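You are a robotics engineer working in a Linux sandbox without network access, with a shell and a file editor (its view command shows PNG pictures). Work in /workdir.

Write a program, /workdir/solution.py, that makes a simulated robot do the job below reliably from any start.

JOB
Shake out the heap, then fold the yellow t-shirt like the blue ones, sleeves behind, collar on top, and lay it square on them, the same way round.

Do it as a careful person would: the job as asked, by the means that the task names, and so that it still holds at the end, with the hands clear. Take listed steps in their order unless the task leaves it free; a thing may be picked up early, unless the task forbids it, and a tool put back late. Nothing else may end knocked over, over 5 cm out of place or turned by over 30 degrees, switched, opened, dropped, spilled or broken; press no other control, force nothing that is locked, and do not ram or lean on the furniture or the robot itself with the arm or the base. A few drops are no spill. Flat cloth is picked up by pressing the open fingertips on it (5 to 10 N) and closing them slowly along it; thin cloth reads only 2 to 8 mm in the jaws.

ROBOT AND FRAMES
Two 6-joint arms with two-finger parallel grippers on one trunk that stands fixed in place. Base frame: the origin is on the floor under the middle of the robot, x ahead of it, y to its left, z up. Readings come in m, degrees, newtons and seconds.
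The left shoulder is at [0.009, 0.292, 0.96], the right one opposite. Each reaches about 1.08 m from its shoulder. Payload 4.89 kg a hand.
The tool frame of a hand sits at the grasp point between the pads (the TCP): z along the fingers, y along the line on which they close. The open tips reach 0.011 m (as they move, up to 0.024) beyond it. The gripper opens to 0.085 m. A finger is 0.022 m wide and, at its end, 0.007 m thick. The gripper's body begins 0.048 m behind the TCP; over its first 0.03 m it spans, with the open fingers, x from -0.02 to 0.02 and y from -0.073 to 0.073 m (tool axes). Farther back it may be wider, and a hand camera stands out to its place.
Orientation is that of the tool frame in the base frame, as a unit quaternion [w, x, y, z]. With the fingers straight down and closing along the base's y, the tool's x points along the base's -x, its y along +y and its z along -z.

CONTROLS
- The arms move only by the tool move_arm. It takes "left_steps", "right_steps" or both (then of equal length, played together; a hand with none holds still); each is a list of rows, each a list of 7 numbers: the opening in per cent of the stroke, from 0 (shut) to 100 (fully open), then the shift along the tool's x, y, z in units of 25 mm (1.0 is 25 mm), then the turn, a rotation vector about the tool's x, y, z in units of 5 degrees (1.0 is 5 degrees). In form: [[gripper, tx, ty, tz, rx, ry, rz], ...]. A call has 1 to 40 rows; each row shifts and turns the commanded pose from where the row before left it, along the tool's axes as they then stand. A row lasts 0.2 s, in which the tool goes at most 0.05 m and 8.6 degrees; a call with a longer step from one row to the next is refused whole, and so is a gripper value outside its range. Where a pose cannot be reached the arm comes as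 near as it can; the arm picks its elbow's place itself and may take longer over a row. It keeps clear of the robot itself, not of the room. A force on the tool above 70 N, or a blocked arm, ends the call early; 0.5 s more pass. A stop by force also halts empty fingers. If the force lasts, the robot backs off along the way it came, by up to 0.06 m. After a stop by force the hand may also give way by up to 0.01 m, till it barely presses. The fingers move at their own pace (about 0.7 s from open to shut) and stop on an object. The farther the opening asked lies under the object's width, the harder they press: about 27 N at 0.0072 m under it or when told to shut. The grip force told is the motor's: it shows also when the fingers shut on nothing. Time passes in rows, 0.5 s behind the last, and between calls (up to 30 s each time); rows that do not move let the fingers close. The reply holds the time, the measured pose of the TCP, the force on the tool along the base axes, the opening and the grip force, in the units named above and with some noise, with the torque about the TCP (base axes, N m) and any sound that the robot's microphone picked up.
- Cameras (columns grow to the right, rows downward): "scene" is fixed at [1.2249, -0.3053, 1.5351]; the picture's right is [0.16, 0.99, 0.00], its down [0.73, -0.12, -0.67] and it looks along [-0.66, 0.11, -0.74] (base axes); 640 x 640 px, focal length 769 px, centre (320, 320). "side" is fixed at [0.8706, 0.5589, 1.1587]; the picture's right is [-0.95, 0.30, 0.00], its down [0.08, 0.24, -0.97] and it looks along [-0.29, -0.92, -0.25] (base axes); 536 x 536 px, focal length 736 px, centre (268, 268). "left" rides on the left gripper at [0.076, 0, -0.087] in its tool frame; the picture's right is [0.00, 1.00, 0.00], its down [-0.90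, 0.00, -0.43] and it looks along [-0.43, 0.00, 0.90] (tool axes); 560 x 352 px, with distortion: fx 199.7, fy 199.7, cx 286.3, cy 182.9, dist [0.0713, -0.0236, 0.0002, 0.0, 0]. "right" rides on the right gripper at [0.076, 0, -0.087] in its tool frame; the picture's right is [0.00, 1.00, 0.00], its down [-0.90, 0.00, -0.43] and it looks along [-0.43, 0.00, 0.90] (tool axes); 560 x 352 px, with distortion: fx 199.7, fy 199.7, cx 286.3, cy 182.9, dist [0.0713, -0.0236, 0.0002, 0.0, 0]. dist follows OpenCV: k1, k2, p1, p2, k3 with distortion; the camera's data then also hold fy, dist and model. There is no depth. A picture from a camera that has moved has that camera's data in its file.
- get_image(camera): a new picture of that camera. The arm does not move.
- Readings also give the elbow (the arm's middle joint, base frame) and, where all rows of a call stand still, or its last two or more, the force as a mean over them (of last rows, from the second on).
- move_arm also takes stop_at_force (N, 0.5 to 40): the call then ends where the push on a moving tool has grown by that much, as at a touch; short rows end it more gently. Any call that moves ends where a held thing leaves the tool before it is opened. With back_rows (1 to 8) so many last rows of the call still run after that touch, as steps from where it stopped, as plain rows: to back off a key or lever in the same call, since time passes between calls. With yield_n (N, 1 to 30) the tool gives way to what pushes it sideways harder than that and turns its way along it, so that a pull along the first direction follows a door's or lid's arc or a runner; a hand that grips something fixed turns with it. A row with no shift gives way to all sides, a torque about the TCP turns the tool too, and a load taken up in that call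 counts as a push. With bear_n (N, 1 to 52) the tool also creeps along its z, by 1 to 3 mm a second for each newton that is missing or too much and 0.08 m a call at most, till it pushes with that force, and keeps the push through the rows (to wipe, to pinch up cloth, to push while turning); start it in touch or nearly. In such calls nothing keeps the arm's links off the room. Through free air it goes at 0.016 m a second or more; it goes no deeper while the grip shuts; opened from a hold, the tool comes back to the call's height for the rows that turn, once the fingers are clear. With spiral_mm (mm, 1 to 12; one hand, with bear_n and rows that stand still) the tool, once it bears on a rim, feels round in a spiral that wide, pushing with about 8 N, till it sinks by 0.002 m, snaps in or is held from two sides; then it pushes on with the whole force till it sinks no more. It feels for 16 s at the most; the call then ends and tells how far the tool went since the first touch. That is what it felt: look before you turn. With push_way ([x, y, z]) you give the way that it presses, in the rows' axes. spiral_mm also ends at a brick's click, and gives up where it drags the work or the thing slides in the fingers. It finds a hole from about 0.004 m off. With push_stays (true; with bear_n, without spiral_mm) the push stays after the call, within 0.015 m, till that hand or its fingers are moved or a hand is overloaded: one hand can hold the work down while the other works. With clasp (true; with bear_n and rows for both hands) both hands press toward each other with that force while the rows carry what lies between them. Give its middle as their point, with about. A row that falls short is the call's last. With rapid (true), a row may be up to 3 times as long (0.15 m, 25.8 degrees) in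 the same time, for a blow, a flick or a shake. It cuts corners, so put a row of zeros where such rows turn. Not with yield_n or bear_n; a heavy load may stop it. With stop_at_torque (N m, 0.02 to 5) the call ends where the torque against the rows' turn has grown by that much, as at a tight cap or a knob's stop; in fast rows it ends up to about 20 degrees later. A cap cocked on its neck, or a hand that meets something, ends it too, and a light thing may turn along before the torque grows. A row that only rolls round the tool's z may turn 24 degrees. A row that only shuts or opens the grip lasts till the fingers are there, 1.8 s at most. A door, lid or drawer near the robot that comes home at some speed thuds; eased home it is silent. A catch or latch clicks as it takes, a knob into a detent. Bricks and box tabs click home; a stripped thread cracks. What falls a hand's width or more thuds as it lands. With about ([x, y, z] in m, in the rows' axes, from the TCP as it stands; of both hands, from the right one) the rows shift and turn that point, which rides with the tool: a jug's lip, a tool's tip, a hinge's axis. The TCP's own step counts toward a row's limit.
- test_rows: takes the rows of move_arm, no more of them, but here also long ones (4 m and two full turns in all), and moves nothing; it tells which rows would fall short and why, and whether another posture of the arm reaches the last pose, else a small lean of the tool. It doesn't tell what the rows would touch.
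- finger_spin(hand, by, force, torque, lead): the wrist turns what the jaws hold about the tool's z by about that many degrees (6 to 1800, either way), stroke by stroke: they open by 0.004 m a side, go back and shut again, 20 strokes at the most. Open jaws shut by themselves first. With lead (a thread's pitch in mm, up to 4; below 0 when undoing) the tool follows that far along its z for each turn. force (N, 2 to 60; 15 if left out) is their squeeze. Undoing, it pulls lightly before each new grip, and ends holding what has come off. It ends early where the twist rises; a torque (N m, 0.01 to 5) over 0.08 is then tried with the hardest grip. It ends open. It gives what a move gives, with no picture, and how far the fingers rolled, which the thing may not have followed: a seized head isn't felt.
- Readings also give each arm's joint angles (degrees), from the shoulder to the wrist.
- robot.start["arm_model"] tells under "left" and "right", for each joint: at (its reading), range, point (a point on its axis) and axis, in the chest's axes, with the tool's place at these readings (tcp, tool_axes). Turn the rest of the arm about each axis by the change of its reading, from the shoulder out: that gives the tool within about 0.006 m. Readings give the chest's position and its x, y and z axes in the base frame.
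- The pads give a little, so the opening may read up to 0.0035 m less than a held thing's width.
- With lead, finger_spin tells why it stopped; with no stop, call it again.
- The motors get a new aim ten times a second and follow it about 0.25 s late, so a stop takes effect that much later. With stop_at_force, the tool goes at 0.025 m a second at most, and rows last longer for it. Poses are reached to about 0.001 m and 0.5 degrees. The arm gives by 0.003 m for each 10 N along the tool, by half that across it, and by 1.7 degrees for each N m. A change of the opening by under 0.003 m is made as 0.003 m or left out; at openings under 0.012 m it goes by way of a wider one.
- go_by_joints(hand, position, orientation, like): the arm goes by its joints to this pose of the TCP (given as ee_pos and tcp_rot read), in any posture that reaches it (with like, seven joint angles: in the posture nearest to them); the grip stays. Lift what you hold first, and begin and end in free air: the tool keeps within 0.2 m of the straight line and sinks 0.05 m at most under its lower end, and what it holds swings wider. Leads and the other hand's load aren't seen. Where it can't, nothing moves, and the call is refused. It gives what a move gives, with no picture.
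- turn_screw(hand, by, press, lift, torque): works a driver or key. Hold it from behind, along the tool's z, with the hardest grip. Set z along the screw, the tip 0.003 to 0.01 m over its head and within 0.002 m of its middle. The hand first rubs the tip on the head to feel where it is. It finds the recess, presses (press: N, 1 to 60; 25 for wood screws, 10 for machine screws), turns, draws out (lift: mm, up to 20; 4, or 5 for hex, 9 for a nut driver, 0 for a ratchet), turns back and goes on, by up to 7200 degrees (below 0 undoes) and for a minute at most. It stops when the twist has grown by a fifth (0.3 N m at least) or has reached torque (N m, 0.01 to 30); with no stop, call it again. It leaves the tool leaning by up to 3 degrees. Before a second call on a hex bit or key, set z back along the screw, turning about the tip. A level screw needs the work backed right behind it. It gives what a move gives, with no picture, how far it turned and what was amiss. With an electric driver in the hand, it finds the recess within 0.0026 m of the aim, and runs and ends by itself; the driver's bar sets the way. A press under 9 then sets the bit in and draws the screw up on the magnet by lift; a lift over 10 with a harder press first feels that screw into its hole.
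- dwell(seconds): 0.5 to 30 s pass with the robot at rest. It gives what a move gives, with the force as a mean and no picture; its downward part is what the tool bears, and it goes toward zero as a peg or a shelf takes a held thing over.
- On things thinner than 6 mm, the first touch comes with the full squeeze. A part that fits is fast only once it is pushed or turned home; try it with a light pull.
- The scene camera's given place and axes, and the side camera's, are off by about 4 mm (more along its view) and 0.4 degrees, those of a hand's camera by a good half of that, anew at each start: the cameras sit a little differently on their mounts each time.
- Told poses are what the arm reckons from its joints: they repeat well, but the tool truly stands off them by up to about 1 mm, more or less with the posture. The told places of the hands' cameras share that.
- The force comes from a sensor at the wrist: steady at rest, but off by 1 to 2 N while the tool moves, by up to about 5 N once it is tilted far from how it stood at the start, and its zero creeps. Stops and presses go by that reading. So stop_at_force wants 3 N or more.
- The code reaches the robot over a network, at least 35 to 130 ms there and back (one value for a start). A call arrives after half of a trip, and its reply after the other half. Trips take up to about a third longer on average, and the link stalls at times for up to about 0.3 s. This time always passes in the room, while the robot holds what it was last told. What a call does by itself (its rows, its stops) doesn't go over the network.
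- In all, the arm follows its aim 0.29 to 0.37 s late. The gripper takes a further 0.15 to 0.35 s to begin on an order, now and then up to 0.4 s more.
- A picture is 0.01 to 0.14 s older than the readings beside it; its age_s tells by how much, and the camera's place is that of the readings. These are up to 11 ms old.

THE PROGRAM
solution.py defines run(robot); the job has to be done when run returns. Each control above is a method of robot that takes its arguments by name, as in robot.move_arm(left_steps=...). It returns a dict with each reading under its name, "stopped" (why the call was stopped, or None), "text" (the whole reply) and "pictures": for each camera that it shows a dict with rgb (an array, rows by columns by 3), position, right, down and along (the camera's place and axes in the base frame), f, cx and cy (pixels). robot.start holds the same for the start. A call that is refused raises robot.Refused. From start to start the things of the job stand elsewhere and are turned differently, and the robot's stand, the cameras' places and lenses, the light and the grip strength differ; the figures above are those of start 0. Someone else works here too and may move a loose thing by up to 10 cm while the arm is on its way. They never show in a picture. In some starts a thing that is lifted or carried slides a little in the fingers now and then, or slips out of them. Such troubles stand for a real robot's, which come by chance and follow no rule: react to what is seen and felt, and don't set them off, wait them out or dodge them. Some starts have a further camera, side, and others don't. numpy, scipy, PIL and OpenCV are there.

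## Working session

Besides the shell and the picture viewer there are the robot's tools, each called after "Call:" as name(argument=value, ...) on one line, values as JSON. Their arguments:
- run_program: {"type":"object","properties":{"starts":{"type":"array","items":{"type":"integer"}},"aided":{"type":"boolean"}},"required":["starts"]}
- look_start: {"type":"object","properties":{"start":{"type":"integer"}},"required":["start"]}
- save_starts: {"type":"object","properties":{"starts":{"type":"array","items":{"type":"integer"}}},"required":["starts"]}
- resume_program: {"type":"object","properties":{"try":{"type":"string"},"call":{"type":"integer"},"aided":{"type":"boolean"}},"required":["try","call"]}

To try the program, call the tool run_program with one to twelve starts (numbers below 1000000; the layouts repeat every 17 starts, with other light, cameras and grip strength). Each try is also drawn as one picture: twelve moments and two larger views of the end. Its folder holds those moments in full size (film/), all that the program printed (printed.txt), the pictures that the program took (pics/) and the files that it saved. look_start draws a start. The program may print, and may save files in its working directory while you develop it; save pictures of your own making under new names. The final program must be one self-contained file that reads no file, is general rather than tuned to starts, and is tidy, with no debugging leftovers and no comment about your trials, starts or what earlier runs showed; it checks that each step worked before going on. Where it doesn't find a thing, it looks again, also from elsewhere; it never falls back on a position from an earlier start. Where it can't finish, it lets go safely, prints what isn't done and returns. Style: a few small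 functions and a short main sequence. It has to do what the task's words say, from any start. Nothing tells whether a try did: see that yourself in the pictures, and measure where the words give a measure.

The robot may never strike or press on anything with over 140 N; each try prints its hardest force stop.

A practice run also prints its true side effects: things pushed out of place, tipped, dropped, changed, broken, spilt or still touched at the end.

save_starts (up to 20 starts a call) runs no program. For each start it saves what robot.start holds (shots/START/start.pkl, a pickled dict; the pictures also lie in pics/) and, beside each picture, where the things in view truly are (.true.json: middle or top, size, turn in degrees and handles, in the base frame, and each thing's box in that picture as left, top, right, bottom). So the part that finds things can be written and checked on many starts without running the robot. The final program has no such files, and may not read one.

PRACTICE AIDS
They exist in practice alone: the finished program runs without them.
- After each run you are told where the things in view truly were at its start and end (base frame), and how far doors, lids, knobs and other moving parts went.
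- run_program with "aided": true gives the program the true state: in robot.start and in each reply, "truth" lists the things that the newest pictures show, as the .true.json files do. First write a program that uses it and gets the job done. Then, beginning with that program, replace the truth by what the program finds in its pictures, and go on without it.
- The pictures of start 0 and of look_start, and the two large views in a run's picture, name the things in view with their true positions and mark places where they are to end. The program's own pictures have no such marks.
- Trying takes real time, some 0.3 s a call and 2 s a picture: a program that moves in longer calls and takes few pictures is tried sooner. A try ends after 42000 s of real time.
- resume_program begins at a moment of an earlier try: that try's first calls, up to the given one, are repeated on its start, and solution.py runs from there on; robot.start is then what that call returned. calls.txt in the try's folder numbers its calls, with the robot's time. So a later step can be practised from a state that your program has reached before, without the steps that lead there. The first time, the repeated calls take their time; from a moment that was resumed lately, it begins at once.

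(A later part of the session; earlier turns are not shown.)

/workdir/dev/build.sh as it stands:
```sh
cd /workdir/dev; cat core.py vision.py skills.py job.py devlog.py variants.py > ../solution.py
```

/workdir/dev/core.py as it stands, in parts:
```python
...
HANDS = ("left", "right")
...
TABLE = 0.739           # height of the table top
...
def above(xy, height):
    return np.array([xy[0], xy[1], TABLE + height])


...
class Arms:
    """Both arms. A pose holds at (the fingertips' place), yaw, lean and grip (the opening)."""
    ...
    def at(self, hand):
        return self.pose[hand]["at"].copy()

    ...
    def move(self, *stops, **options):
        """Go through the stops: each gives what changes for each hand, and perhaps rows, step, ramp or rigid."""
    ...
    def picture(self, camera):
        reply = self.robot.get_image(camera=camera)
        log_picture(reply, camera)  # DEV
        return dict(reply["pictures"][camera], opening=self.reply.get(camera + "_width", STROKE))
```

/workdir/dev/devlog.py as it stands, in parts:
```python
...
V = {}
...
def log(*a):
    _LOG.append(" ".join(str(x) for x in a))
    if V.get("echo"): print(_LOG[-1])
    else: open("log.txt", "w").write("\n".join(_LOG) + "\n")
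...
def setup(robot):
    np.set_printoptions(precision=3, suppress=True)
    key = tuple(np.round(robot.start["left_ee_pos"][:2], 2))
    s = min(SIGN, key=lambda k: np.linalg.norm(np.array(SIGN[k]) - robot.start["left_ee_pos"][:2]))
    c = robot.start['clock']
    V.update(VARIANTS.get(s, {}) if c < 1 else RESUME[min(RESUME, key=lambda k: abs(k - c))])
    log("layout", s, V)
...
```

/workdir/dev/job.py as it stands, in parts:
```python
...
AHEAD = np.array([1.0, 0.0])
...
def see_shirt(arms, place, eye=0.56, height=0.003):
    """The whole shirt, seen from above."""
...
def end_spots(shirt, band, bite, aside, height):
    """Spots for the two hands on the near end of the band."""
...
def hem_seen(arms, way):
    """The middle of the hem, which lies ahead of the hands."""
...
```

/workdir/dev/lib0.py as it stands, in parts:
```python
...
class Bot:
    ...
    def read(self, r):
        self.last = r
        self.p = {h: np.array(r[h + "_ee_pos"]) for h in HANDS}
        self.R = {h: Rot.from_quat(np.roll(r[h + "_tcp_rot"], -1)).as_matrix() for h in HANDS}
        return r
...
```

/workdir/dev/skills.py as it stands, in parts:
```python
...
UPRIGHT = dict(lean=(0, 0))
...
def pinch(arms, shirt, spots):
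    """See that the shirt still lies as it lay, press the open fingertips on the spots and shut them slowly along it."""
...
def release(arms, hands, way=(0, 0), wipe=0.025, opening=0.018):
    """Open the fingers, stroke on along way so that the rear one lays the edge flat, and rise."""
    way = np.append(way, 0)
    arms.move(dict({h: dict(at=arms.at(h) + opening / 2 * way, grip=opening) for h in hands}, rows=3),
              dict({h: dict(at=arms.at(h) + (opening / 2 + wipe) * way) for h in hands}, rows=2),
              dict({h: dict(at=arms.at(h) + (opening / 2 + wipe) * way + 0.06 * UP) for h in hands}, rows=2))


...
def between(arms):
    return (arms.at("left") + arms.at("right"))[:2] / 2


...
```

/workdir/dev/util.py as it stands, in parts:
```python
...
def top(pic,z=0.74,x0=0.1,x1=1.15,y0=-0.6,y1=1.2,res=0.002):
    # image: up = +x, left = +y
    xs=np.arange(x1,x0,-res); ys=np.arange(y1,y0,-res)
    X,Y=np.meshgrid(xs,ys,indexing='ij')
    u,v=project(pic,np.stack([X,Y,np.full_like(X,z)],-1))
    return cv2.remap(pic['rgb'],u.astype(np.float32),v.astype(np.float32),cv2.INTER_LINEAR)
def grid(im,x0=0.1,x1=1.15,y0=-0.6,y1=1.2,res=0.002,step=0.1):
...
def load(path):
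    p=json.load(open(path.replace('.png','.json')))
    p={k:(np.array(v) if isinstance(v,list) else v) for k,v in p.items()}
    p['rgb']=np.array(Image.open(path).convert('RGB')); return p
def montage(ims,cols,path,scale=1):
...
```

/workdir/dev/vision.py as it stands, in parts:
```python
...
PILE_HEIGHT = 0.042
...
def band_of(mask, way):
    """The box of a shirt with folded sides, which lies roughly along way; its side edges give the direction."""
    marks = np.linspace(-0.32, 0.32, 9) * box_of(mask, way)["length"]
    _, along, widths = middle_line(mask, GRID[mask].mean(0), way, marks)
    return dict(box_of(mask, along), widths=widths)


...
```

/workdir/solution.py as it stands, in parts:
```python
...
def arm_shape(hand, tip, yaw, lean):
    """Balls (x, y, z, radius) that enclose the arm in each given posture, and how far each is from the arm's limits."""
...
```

View /tmp/r1.png

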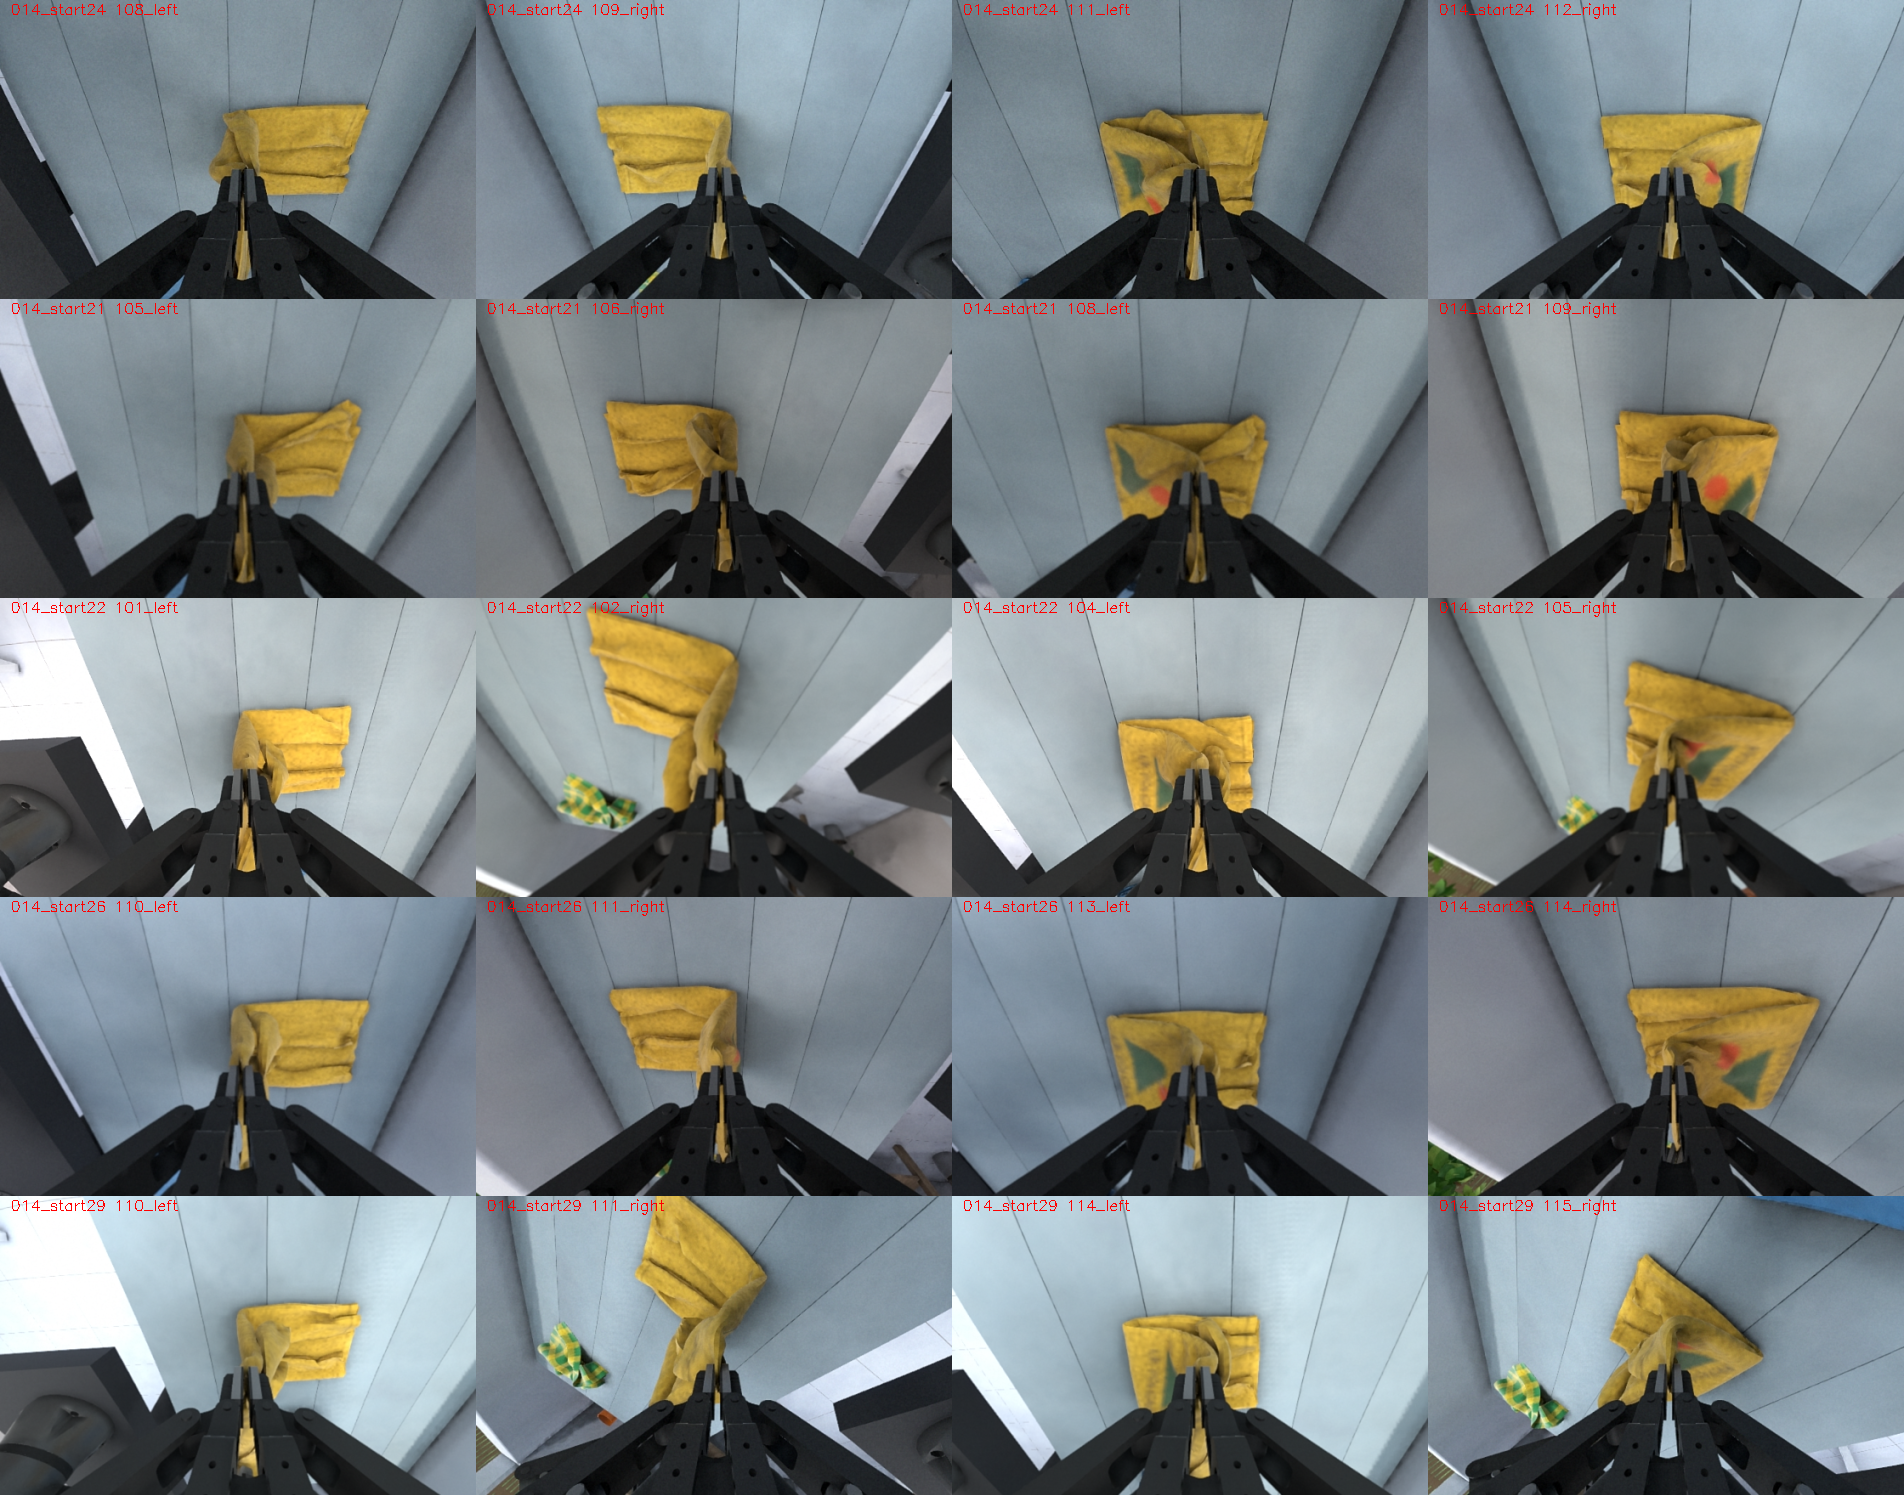

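```bash
cd /workdir/dev; cat > variants.py <<'EOF'
VARIANTS = {}
RESUME = {136: dict(apex=0.055, mid=0.055, pile=((0.582, -0.152), (1.0, 0.0)), place=(0.57, 0.2))}

def fold_top(arms, place):
    shirt = see_shirt(arms, place)
    band = band_of(shirt["mask"], AHEAD)
    log("band", band)
    way, hem = band["along"], band["middle"] + band["length"] / 2 * band["along"]
    pinch(arms, shirt, end_spots(shirt, band, V.get("top_bite", 0.036), V.get("top_grab", 0.07), 0.003))
    start, grips = between(arms), {h: arms.at(h)[:2] - between(arms) for h in HANDS}

    def over(point, height):
        return dict({h: dict(at=above(point + grip, height), **UPRIGHT) for h, grip in grips.items()}, step=0.03)

    apex = V.get("apex", 0.2)
    arms.move(over(start + 0.01 * way, 0.04), over(start + 0.05 * way, apex), over(hem - 0.2 * way, apex))
    hem = hem_seen(arms, way); arms.picture("scene")
    arms.move(over(hem - 0.1 * way, V.get("mid", 0.13)))
    end = hem_seen(arms, way) + V.get("over", 0.0) * way; arms.picture("scene")
    arms.move(over(end - 0.035 * way, min(apex, 0.06)), over(end, V.get("top_last", 0.012)))
    release(arms, HANDS, way, wipe=0.02, opening=0.022)
    return end - 0.08 * way

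def run(robot):
    setup(robot)
    arms = Arms(robot)
    m, a = map(np.array, V["pile"])
    arms.blocks = [(m, a, np.array([0.105, 0.089]), TABLE + PILE_HEIGHT)]
    place = fold_top(arms, np.array(V["place"]))
    shirt = see_shirt(arms, place, 0.45, 0.012)
    print(band_of(shirt["mask"], AHEAD))
    arms.picture("scene")
EOF
bash build.sh
```

```text
(no output)
```

Call:
resume_program(try="014_start17", call=84, aided=true)

```text
start 17: the program ran to its end; ended at 159 s after 20 calls; force stops 0; side effects: none; picture: runs/015_start17/film.png
truly, at the start (base frame, m): small yellow t-shirt middle [0.868, -0.246, 0.772], its own corners (two of the hem, then the upper outer ends) [[0.79, -0.262, 0.741], [0.86, -0.244, 0.741], [0.93, -0.337, 0.741], [0.803, -0.178, 0.741]], the middle of its top edge [0.954, -0.257, 0.745], 21% lying open; folded blue t-shirt middle [0.585, -0.151, 0.771], turned -91.0 degrees; folded blue t-shirt middle [0.584, -0.16, 0.75], turned -93.0 degrees
truly, at the end (base frame, m): small yellow t-shirt middle [0.727, 0.198, 0.754], its own corners (two of the hem, then the upper outer ends) [[0.832, 0.214, 0.755], [0.819, 0.118, 0.749], [0.72, 0.223, 0.761], [0.699, 0.195, 0.753]], the middle of its top edge [0.832, 0.199, 0.749], 27% lying open; folded blue t-shirt middle [0.585, -0.151, 0.771], turned -91.0 degrees; folded blue t-shirt middle [0.584, -0.16, 0.75], turned -93.0 degrees
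{'middle': array([0.732, 0.186]), 'along': array([ 0.994, -0.109]), 'length': np.float64(0.2150318649884706), 'width': np.float64(0.1967684682253298), 'widths': array([0.188, 0.19 , 0.196, 0.196, 0.2  , 0.202, 0.2  , 0.2  , 0.198])}
```

```bash
cd /workdir; ls runs/015_start17/pics/*.png | xargs -n1 basename | tr '\n' ' '; cat runs/015_start17/log.txt | grep -v "truth\|pic" | cut -c1-200
```

```text
107_left.png 109_left.png 110_right.png 115_left.png 116_right.png 117_scene.png 119_left.png 120_right.png 121_scene.png 126_left.png 127_scene.png layout 15 {'apex': 0.055, 'mid': 0.055, 'pile': ((0.582, -0.152), (1.0, 0.0)), 'place': (0.57, 0.2)}
[ 1489s  137.3]  1r l:[0.596, 0.2, 1.185] y0 l[-2, 0] w85.3 F[-0.9, -0.4, -0.1] r:[0.449, -0.351, 1.1] y0 l[0, 0] w85.3 F[0.6, -0.1, 0.1] 
band {'middle': array([0.576, 0.193]), 'along': array([ 1.   , -0.026]), 'length': np.float64(0.4407912255928665), 'width': np.float64(0.1799296665546114), 'widths': array([0.162, 0.168, 0.17 , 0.172,
[ 1496s  141.1] 13r l:[0.373, 0.27, 0.823] y-91 l[6, 0] w49.1 F[-0.1, -0.5, 0.4] r:[0.37, 0.131, 0.821] y89 l[6, 0] w49.1 F[0.6, -0.2, 0.6] 
   changed 3.2e-05 seen 0.9946958981612447
   changed 0.0 seen 0.9890498057223596
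[ 1509s  142.9]  4r l:[0.374, 0.27, 0.744] y-91 l[6, 0] w49.1 F[-0.2, -0.2, 0.3] r:[0.371, 0.131, 0.742] y89 l[6, 0] w49.1 F[0.4, 0.7, 0.6] 
[ 1563s  145.6]  6r l:[0.398, 0.269, 0.743] y-91 l[6, 0] w3.5 F[0.5, -0.6, 8.3] r:[0.393, 0.13, 0.743] y89 l[6, 0] w5.1 F[-1.4, 0.7, 5.9] 
[ 1629s  148.3] 10r l:[0.596, 0.262, 0.794] y-91 l[0, 0] w3.5 F[-0.3, -0.6, 0.3] r:[0.593, 0.123, 0.794] y89 l[0, 0] w4.9 F[0.0, -0.5, -0.1] 
hem seen [0.797 0.188] ahead 0.2003435827679992 left 0.09301462597933119 right 0.001
[ 1712s  150.3]  4r l:[0.698, 0.29, 0.793] y-91 l[0, 0] w3.5 F[-0.3, -0.8, 0.0] r:[0.695, 0.15, 0.794] y89 l[0, 0] w4.9 F[0.1, -0.3, -0.1] 
hem seen [0.795 0.218] ahead 0.09794880676000856 left 0.001 right 0.11160139022739823
[ 1841s  152.4]  5r l:[0.795, 0.256, 0.752] y-91 l[0, 0] w3.5 F[-1.8, -0.8, 3.6] r:[0.791, 0.117, 0.752] y89 l[0, 0] w5.1 F[-0.5, 0.6, 2.2] 
[ 1910s  154.5]  7r l:[0.826, 0.256, 0.811] y-91 l[0, 0] w21.6 F[0.1, 0.1, -1.3] r:[0.823, 0.116, 0.811] y89 l[6, 6] w22.4 F[-0.2, 0.1, -0.6] 
[ 1929s  159.1] 15r l:[0.751, 0.192, 1.074] y0 l[-2, 0] w85.3 F[-0.3, -0.5, -0.4] r:[0.45, -0.35, 1.1] y0 l[0, 0] w84.8 F[0.1, -0.2, -0.2] 
```

```bash
cd /workdir; python3 dev/sheet.py /tmp/r1.png 4 450 015_start17:115,116,117,119,120,121,126@0.755,127
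```

```text
(no output)
```

View /tmp/r1.png

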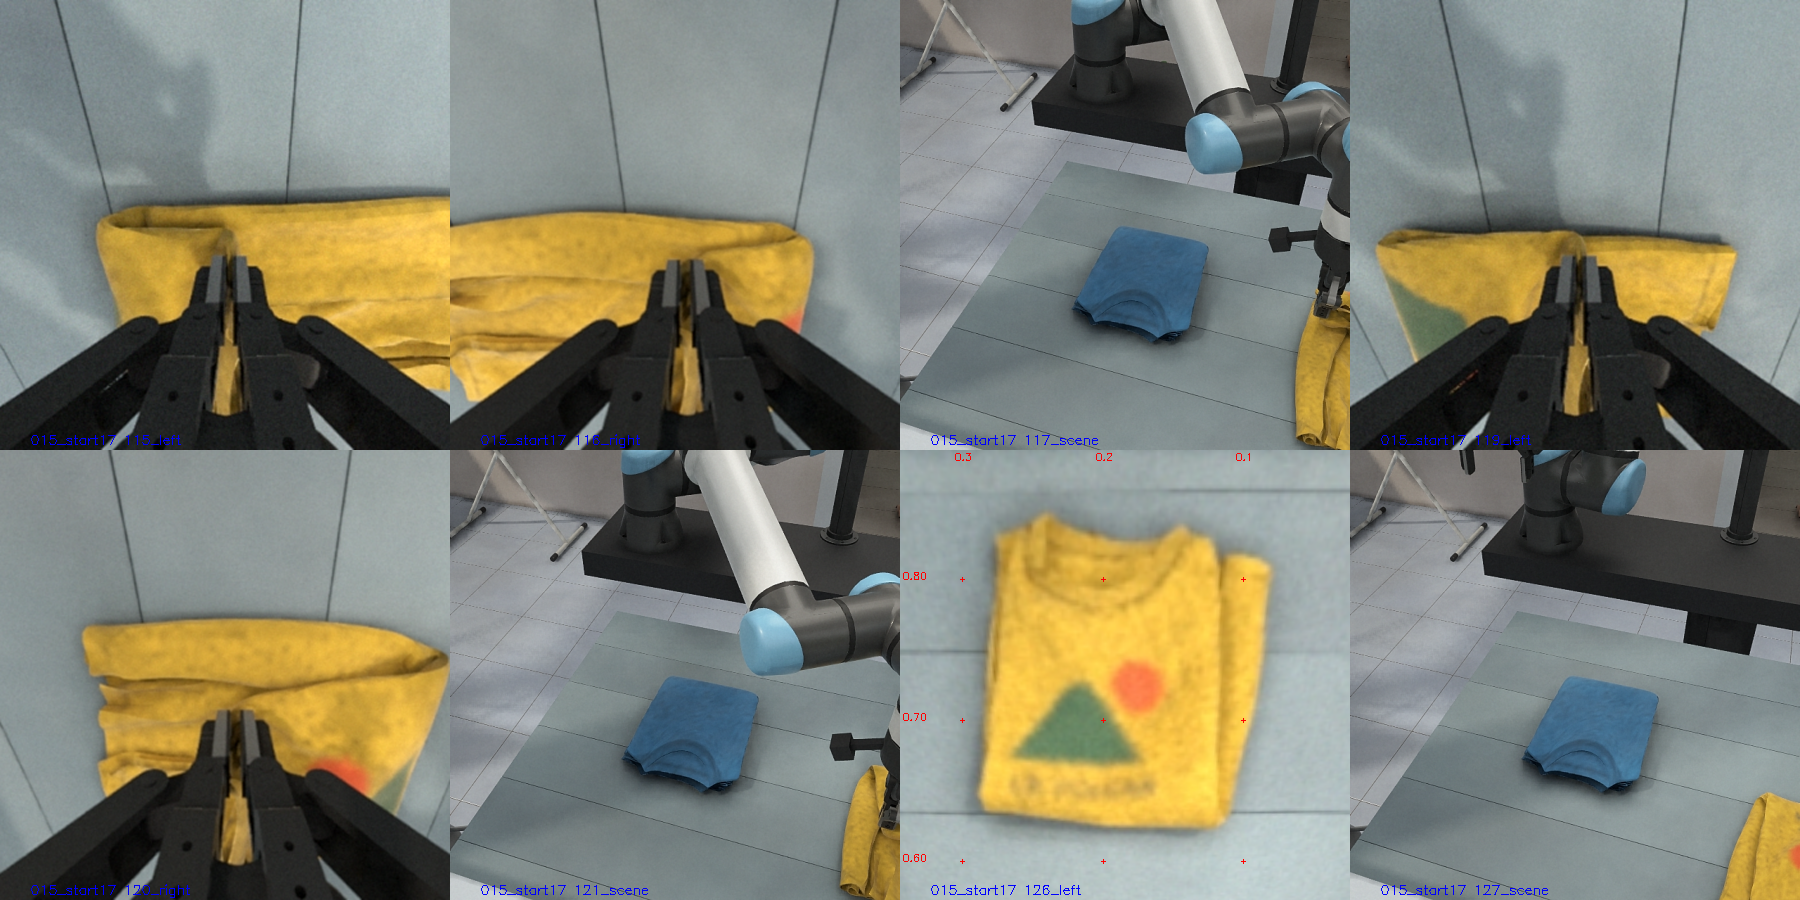

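```bash
cd /workdir; tail -8 runs/014_start33/log.txt | cut -c1-420; cat dev/mock2.py; cat dev/mockall.py; cat dev/kin.py
```

```text
[ 2411s  132.8] 10r l:[0.532, 0.561, 1.184] y0 l[-2, 0] w85.3 F[-0.4, 0.1, 0.3] r:[0.45, -0.351, 1.101] y0 l[0, 0] w85.3 F[0.3, 0.5, -0.4] 
   truth left {'centre': [0.496, 0.568, 0.748], 'top_z': 0.776, 'own_corners': [[0.7, 0.651, 0.742], [0.718, 0.517, 0.752], [0.405, 0.612, 0.759], [0.42, 0.592, 0.771]], 'lies_open': 0.51, 'neck': [0.297, 0.572, 0.742]}
[ 2414s  133.9]  1r l:[0.51, 0.563, 1.185] y0 l[-2, 0] w85.3 F[0.7, -0.2, 0.1] r:[0.45, -0.351, 1.1] y0 l[0, 0] w85.3 F[0.2, 0.5, -0.5] 
   truth left {'centre': [0.496, 0.568, 0.748], 'top_z': 0.776, 'own_corners': [[0.7, 0.651, 0.742], [0.718, 0.517, 0.752], [0.405, 0.612, 0.759], [0.42, 0.592, 0.771]], 'lies_open': 0.51, 'neck': [0.297, 0.572, 0.742]}
band {'middle': array([0.51 , 0.565]), 'along': array([ 0.999, -0.049]), 'length': np.float64(0.4387435822903433), 'width': np.float64(0.18838077594576708), 'widths': array([0.18 , 0.178, 0.178, 0.18 , 0.18 , 0.18 , 0.18 , 0.184, 0.192])}
[ 2429s  139.7] 20r l:[0.325, 0.64, 0.851] y-86 l[2, 0] w50.4 F[0.2, -0.8, 0.5] r:[0.31, 0.454, 0.842] y121 l[-13, 26] w50.4 F[0.5, 0.6, 0.9]  left hand out of reach, approached as far as the arm can: row 19 (row 19: the arm would meet the other arm; short by 0.013 m and 4.0 degrees)
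   truth left {'centre': [0.496, 0.568, 0.748], 'top_z': 0.776, 'own_corners': [[0.7, 0.651, 0.742], [0.718, 0.517, 0.752], [0.405, 0.612, 0.759], [0.42, 0.592, 0.771]], 'lies_open': 0.51, 'neck': [0.297, 0.572, 0.742]}
   truth scene {'centre': [0.496, 0.568, 0.748], 'top_z': 0.776, 'own_corners': [[0.7, 0.651, 0.742], [0.718, 0.517, 0.752], [0.405, 0.612, 0.759], [0.42, 0.592, 0.771]], 'lies_open': 0.51, 'neck': [0.297, 0.572, 0.742]}
"""offline dry run with flat decals for the cloth"""
import pickle, json, sys, time, numpy as np, cv2
from scipy.spatial.transform import Rotation as Rot
class Refused(Exception): pass
HALF=np.array([(0,.16),(.25,.16),(.25,.2),(.32,.205),(.38,.15),(.43,.06),(.415,0)])
FLAT=np.vstack([HALF,HALF[-2::-1]*[1,-1]])
FLOP=np.array([(0,.16),(.22,.16),(.24,.22),(.29,.22),(.29,-.22),(.24,-.22),(.22,-.16),(0,-.16)])
class Mock:
    Refused=Refused
    def __init__(s,n,mod):
        s.start=pickle.load(open(f'/workdir/shots/{n}/start.pkl','rb')); s.mod=mod
        seen={}
        for c in ['scene','left','right','side']:
            for th in json.load(open(f'/workdir/shots/{n}/pics/000_{c}.true.json'))['things']: seen[(th['name'],tuple(th['centre']))]=th
        s.th=list(seen.values()); s.r=dict(s.start); s.r['pictures']={}
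        y=s.th[0]; c=np.array(y['centre'][:2]); oc=np.array(y['own_corners'])[:,:2]
        d=(oc[2]-oc[3])/np.linalg.norm(oc[2]-oc[3]); n_=np.array([-d[1],d[0]]); A=oc[2]+.025*d; B=oc[3]-.025*d
        s.poly=np.array([A,A-.06*d+.06*n_,A-.1*d+.09*n_,B+.1*d+.09*n_,B+.06*d+.06*n_,B,B+.06*d-.06*n_,B+.1*d-.09*n_,A-.1*d-.09*n_,A-.06*d-.06*n_]); s.releases=0
        s.pile=[t for t in s.th if 'blue' in t['name']][0]; s.collar=None
    def move_arm(s,left_steps=None,right_steps=None,rapid=False,**kw):
        r=dict(s.r); r['stopped']=None; rel=False
        for h,rows in (('left',left_steps),('right',right_steps)):
            if not rows: continue
            assert len(rows)<=40
            p=np.array(r[h+'_ee_pos']); R=Rot.from_quat(np.roll(r[h+'_tcp_rot'],-1)).as_matrix()
            taut='stop_at_force' in kw and np.linalg.norm(np.array(s.r['left_ee_pos'])-s.r['right_ee_pos'])>0.36
            if taut: rows=rows[:1]; r['stopped']='force'
            r[h+'_ft_force']=[0,(-3 if h=='left' else 3)*int(taut),0]
            for i,row in enumerate(rows):
                k=3 if rapid else 1
                assert np.linalg.norm(row[1:4])<=2*k and np.linalg.norm(row[4:])*5<=8.6*k and 0<=row[0]<=100,row
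                p=p+R@np.array(row[1:4])*0.025; R=R@Rot.from_rotvec(np.array(row[4:])*5,degrees=True).as_matrix()
            if r[h+'_width']<0.005 and rows[-1][0]>10: rel=True
            r[h+'_width']=max(0.004,rows[-1][0]*0.00085)
            r[h+'_ee_pos']=p.tolist(); r[h+'_tcp_rot']=np.roll(Rot.from_matrix(R).as_quat(),1).tolist(); n=len(rows)
        if rel: s.released((np.array(s.r['left_ee_pos'])+s.r['right_ee_pos'])[:2]/2)
        if s.releases==6 and r['left_width']<0.005 and r['left_ee_pos'][2]>0.94 and not rel: s.poly[:,0]=np.minimum(s.poly[:,0],r['left_ee_pos'][0]+0.21)
        r['clock']+=0.2*n+0.6; s.r=r; return r
    def released(s,m):
        s.releases+=1
        if s.releases==1: s.poly=FLOP*[-1,1]+m+[0.25,0]
        if s.releases==2: s.origin=m+[0.026,0]; s.poly=FLAT*[-1,1]+s.origin
        if s.releases in (3,4,5,6):
            k=-1 if s.releases<5 else 1; v=(s.poly[:,1]-s.origin[1])*k; s.poly[:,1]=s.origin[1]+k*np.minimum(v,np.where((s.poly[:,0]>s.origin[0]-0.1)&(s.releases%2==1),0.15,0.09))
        if s.releases==7:
            x=s.poly[:,0].max() if s.mod['V'].get('way')!='A' else s.poly[:,0].max()-0.21
            s.poly=np.array([(x,.09),(x-.22,.09),(x-.22,-.09),(x,-.09)])+[0,s.origin[1]]; s.z=0.75
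        if s.releases==8:
            a=np.radians(s.pile['yaw']+90); M=np.array([[np.cos(a),np.sin(a)],[-np.sin(a),np.cos(a)]])
            s.poly=np.array([(-.03,.09),(.19,.09),(.19,-.09),(-.03,-.09)])@M+m; s.z=0.797
    def get_image(s,camera):
        if camera not in('left','right'): return dict(s.r,pictures={camera:s.start['pictures'][camera]})
        p=np.array(s.r[camera+'_ee_pos']); R=Rot.from_quat(np.roll(s.r[camera+'_tcp_rot'],-1)).as_matrix()
        pic=dict(s.start['pictures'][camera],position=p+R@[.076,0,-.087],right=R@[0,1,0],down=R@[-.9023,0,-.4311],along=R@[-.4311,0,.9023])
        im=np.full((352,560,3),(130,150,155),np.uint8)
        from util import project
        def draw(poly,z,col):
            pts=np.vstack([np.linspace(a,b,20) for a,b in zip(poly,np.roll(poly,-1,0))])
            u,v=project(pic,np.c_[pts,np.full(len(pts),z)])
            ok=u>-9e3
            if ok.sum()>2: cv2.fillPoly(im,[np.rint(np.c_[u,v][ok]*16).astype(np.int32)],col,cv2.LINE_AA,4)
        a=np.radians(s.pile['yaw']+90); M=np.array([[np.cos(a),np.sin(a)],[-np.sin(a),np.cos(a)]])
        draw(np.array([(-.112,-.088),(.10,-.088),(.10,.088),(-.112,.088)])@M+s.pile['centre'][:2],.782,(60,125,185))
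        draw(np.array([(.05,-.04),(.06,-.04),(.06,.04),(.05,.04)])@M+s.pile['centre'][:2],.782,(40,95,150))
        if not (s.releases==7 and s.r['left_width']<0.005): draw(s.poly,getattr(s,'z',.742),(220,170,50))
        if s.releases==7 and s.r['left_width']>0.005: draw(s.poly.mean(0)+np.array([(0,0),(.03,0),(.03,.03),(0,.03)]),s.z,(230,70,50))
        pic['rgb']=im
        return dict(pictures={camera:pic})
if __name__=='__main__':
    for n in sys.argv[1:]:
        mod={}; exec(open('/workdir/solution.py').read(),mod)
        if 'V' in mod: mod['V']['echo']=True
        t=time.time(); m=Mock(int(n),mod); print('START',n); mod['run'](m); print('END clock',round(m.r['clock']),'cpu',round(time.time()-t,1))
import sys,io,contextlib
from mock2 import *
for n in map(int,sys.argv[1:]):
    mod={}; exec(open('/workdir/solution.py').read(),mod); mod['VARIANTS'].setdefault(n,mod['VARIANTS'].get(16,{}))
    mod['V']['echo']=True; m=Mock(n,mod); b=io.StringIO()
    try:
        with contextlib.redirect_stdout(b): mod['run'](m)
    except Exception:
        import traceback; traceback.print_exc()
    L=b.getvalue().split('\n'); open(f'/tmp/m{n}.txt','w').write(b.getvalue().replace(' F[0, 0, 0]',''))
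    inf=[l for l in L if 'infeas' in l]
    print('START',n,round(m.r['clock']),[l[:60] for l in L if any(k in l for k in ('trouble','lane ','hem end','top limit','missed','pile now'))],len(inf),inf[:1],inf[-1:])
import numpy as np
from scipy.spatial.transform import Rotation as Rot
BASE = {"left": np.array([0.06, 0.42, 0.96]), "right": np.array([0.06, -0.42, 0.96])}
UP = np.array([0.0, 0.0, 1.0])
def unit(v): return v / np.maximum(np.linalg.norm(v, axis=-1, keepdims=True), 1e-9)
def arm_shape(hand, tcp, R):
    side = 1 if hand == "left" else -1
    base, z = BASE[hand], R[..., 2]
    wrist = tcp - 0.242 * z
    w = wrist - base
    r = np.hypot(w[:, 0], w[:, 1])
    a = np.arctan2(w[:, 1], w[:, 0]) + side * np.arcsin(np.minimum(1, 0.134 / r))
    out = np.stack([np.cos(a), np.sin(a), 0 * a], 1)
    inward = side * np.cross(out, UP)
    knuckle = wrist - 0.1 * unit(side * np.cross(inward, z))
    fore = knuckle - 0.134 * inward
    span = np.linalg.norm(fore - base, axis=1, keepdims=True)
    way = (fore - base) / span
    along = np.minimum((span ** 2 + 0.425 ** 2 - 0.392 ** 2) / (2 * span), 0.425)
    elbow = base + along * way + np.sqrt(0.425 ** 2 - along ** 2) * side * np.cross(inward, way)
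    links = [(base + 0.07*inward, base + 0.15 * inward, 2, 0.065), (base + 0.138 * inward, elbow + 0.138 * inward, 7, 0.06), (elbow, fore, 6, 0.05),
             (fore, knuckle, 3, 0.05), (knuckle-0.4*(wrist-knuckle), wrist, 3, 0.05), (wrist - 0.05 * z, tcp - 0.08 * z, 5, 0.048), (tcp - 0.03 * z, tcp + R @ [0.076, 0, -0.087], 2, 0.03)]
    balls = np.stack([p + t * (q - p) for p, q, n, _ in links for t in np.linspace(0, 1, n)], 1)
    radii = np.array([s for _, _, n, s in links for _ in range(n)])
    slack = np.minimum(0.817 - span[:, 0], r - 0.27)
    return balls, radii, slack
def gap(A, B):
    return (np.linalg.norm(A[0][:, None, :, None] - B[0][None, :, None], axis=-1) - A[1][:, None] - B[1]).min((2, 3))
```

```bash
cd /workdir/dev; cat > /tmp/t1.py <<'EOF'
import numpy as np
mod={}; exec(open('/workdir/solution.py').read(),mod); globals().update(mod)
names=['b0','b1']+[f'up{i}' for i in range(7)]+[f'fore{i}' for i in range(6)]+[f'k{i}' for i in range(3)]+[f'w{i}' for i in range(3)]+['h19','h14','h10','f+','f-','tip','cam']
def show(L,R):
    a,sa=arm_shape('left',np.array([L[0]]),np.array([L[1]],float),np.array([L[2]],float)); b,sb=arm_shape('right',np.array([R[0]]),np.array([R[1]],float),np.array([R[2]],float))
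    a,b=a[0],b[0]; d=np.linalg.norm(a[:,None,:3]-b[None,:,:3],axis=-1)-a[:,None,3]-b[None,:,3]
    for k in np.argsort(d,axis=None)[:6]:
        i,j=np.unravel_index(k,d.shape); print(names[i],np.round(a[i],3),names[j],np.round(b[j],3),round(d[i,j],3))
    print('slack',sa,sb)
show(((0.325,0.64,0.851),-86,(2,0)),((0.31,0.454,0.842),121,(-13,26)))
print(); show(((0.31,0.645,0.825),-93,(6,0)),((0.305,0.503,0.825),121,(-13,26)))
print(); show(((0.31,0.645,0.825),-93,(6,0)),((0.305,0.503,0.825),87,(6,30)))
EOF
python3 /tmp/t1.py; grep -h "^\[" ../runs/014_start29/log.txt | tail -24 | head -12 | cut -c1-200; for n in $(seq 0 16); do cat /tmp/m$n.txt 2>/dev/null | grep "^lane\|hem end\|top limit" | tr '\n' ' ' | cut -c1-150; echo " <- $n"; done
```

```text
b1 [0.195 0.355 0.96  0.065] f+ [0.294 0.4   0.91  0.024] 0.032
b1 [0.195 0.355 0.96  0.065] h10 [0.337 0.4   0.95  0.042] 0.042
up0 [0.184 0.36  0.96  0.06 ] f+ [0.294 0.4   0.91  0.024] 0.044
b1 [0.195 0.355 0.96  0.065] h14 [0.347 0.381 0.99  0.047] 0.045
up0 [0.184 0.36  0.96  0.06 ] h10 [0.337 0.4   0.95  0.042] 0.056
up1 [0.178 0.347 1.029 0.06 ] k2 [0.318 0.257 1.046 0.05 ] 0.057
slack [0.03980359] [0.09428603]

up1 [0.186 0.362 1.03  0.06 ] k2 [0.316 0.304 1.028 0.05 ] 0.032
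b1 [0.201 0.37  0.96  0.065] k2 [0.316 0.304 1.028 0.05 ] 0.033
b1 [0.201 0.37  0.96  0.065] w0 [0.297 0.271 1.016 0.05 ] 0.033
up1 [0.186 0.362 1.03  0.06 ] w0 [0.297 0.271 1.016 0.05 ] 0.034
up1 [0.186 0.362 1.03  0.06 ] w1 [0.33  0.329 1.037 0.05 ] 0.038
b1 [0.201 0.37  0.96  0.065] w1 [0.33  0.329 1.037 0.05 ] 0.04
slack [0.01333678] [0.05162763]

up1 [0.186 0.362 1.03  0.06 ] w1 [0.253 0.315 1.019 0.05 ] -0.027
b1 [0.201 0.37  0.96  0.065] w1 [0.253 0.315 1.019 0.05 ] -0.019
b1 [0.201 0.37  0.96  0.065] k2 [0.242 0.292 1.004 0.05 ] -0.016
up1 [0.186 0.362 1.03  0.06 ] k2 [0.242 0.292 1.004 0.05 ] -0.016
up1 [0.186 0.362 1.03  0.06 ] w2 [0.278 0.37  1.054 0.05 ] -0.014
b1 [0.201 0.37  0.96  0.065] h19 [0.284 0.396 1.009 0.048] -0.014
slack [0.01333678] [0.08748992]
[ 2451s  128.5]  6r l:[0.734, 0.605, 0.751] y-2 l[0, 0] w1.9 F[-0.5, 0.1, 0.8] 
[ 2496s  130.7]  7r l:[0.732, 0.571, 0.811] y-2 l[0, 0] w17.9 F[-0.2, 0.2, 0.6] 
[ 2509s  134.4] 10r l:[0.551, 0.554, 1.184] y0 l[-2, 0] w85.1 F[-0.1, -0.4, -0.1] r:[0.449, -0.35, 1.1] y0 l[0, 0] w85.1 F[-0.4, -0.3, -0.9] 
[ 2514s  135.6]  1r l:[0.521, 0.551, 1.184] y0 l[-2, 0] w85.1 F[0.0, 0.4, 0.3] r:[0.449, -0.35, 1.1] y0 l[0, 0] w85.1 F[-0.4, -0.2, -0.6] 
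[ 2529s  140.8] 20r l:[0.33, 0.637, 0.822] y-94 l[6, 0] w52.5 F[0.3, 0.1, 0.5] r:[0.319, 0.487, 0.826] y126 l[-10, 24] w51.8 F[-0.2, 0.4, 0.1] 
[ 2549s  142.7]  4r l:[0.33, 0.637, 0.743] y-94 l[6, 0] w52.5 F[-0.5, -0.8, 0.1] r:[0.321, 0.487, 0.748] y126 l[-10, 24] w51.8 F[-0.1, -0.3, 0.0] 
[ 2634s  144.6]  6r l:[0.354, 0.635, 0.743] y-94 l[6, 0] w3.8 F[-3.0, 0.0, 9.3] r:[0.339, 0.503, 0.745] y126 l[-10, 24] w3.5 F[-1.9, 0.3, 3.8] 
[ 2716s  146.1]  3r l:[0.354, 0.634, 0.819] y-94 l[0, 0] w3.5 F[-0.2, -0.4, 0.2] r:[0.339, 0.503, 0.818] y126 l[-6, 18] w3.5 F[-0.2, 0.2, -0.8] 
[ 2829s  149.4]  8r l:[0.426, 0.624, 0.939] y-94 l[0, -6] w3.5 F[0.3, -0.8, 0.5] r:[0.413, 0.492, 0.938] y126 l[12, 18] w3.5 F[-0.2, 0.8, 0.2] 
[ 2899s  151.5]  5r l:[0.535, 0.6, 0.869] y-94 l[0, 0] w3.5 F[-0.1, -0.1, 0.4] r:[0.522, 0.468, 0.868] y126 l[12, 18] w3.5 F[-0.3, 0.7, -0.1] 
[ 3029s  154.1]  7r l:[0.64, 0.592, 0.752] y-94 l[0, 0] w3.5 F[-0.1, -0.9, 1.3] r:[0.627, 0.461, 0.752] y126 l[18, 30] w3.5 F[-1.4, 2.4, 6.0] 
[ 3136s  156.4]  7r l:[0.671, 0.59, 0.812] y-94 l[0, 0] w21.8 F[-0.6, 0.2, 0.1] r:[0.658, 0.458, 0.81] y126 l[18, 36] w21.8 F[-1.4, 0.8, 1.5] 
lane 0.2 hem end 0.755 top limit 0.76 [0.76 0.2 ] 
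 <- 0
lane 0.495 hem end 0.755 top limit 0.6799999999999999 [0.68 0.49] 
 <- 1
lane 0.4267567935584293 hem end 0.755 top limit 0.76 [0.76  0.424] 
 <- 2
lane 0.42618848677748156 hem end 0.755 top limit 0.76 [0.76  0.424] 
 <- 3
lane 0.33100000000000007 hem end 0.755 top limit 0.76 [0.76  0.331] 
 <- 4
lane 0.5034598555736546 hem end 0.755 top limit 0.6699999999999999 [0.67  0.498] 
 <- 5
lane 0.43100000000000005 hem end 0.755 top limit 0.75 [0.75  0.428] 
 <- 6
lane 0.2 hem end 0.755 top limit 0.76 [0.76 0.2 ] 
 <- 7
lane 0.4670000000000001 hem end 0.755 top limit 0.71 [0.71  0.464] 
 <- 8
lane 0.43699947122061344 hem end 0.755 top limit 0.76 [0.76  0.434] 
 <- 9
lane 0.2 hem end 0.755 top limit 0.76 [0.76 0.2 ] 
 <- 10
lane 0.3350000000000001 hem end 0.755 top limit 0.76 [0.76  0.334] 
 <- 11
lane 0.5589570533057558 hem end 0.71 top limit 0.5899999999999999 [0.59  0.553] 
 <- 12
lane 0.31700000000000006 hem end 0.755 top limit 0.76 [0.76  0.317] 
 <- 13
lane 0.4262414077704707 hem end 0.755 top limit 0.76 [0.76  0.424] 
 <- 14
lane 0.2 hem end 0.755 top limit 0.76 [0.76 0.2 ] 
 <- 15
lane 0.5658921832300122 hem end 0.71 top limit 0.5899999999999999 [0.59  0.558] 
 <- 16
```

```bash
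cd /workdir/dev; cat > /tmp/t2.py <<'EOF'
import sys; sys.path.insert(0,'/workdir/dev')
from util import *
import glob
ims=[]
for run in ['014_start29','014_start33','014_start22','014_start18','014_start26','014_start17']:
    a=load(glob.glob(f'/workdir/runs/{run}/pics/002_left.png')[0]); b=load(glob.glob(f'/workdir/runs/{run}/pics/003_right.png')[0])
    box=(0.1,1.15,-0.6,1.1); res=0.0028
    A,B=top(a,0.74,*box,res),top(b,0.74,*box,res)
    n=int((1.1-0.1)/res); A[:,n:]=B[:,n:]
    im=grid(A,*box,res); cv2.putText(im,run,(60,30),0,0.6,(255,0,0),1); ims.append(im)
montage(ims,3,'/tmp/r1.png')
EOF
python3 /tmp/t2.py
```

```text
(no output)
```

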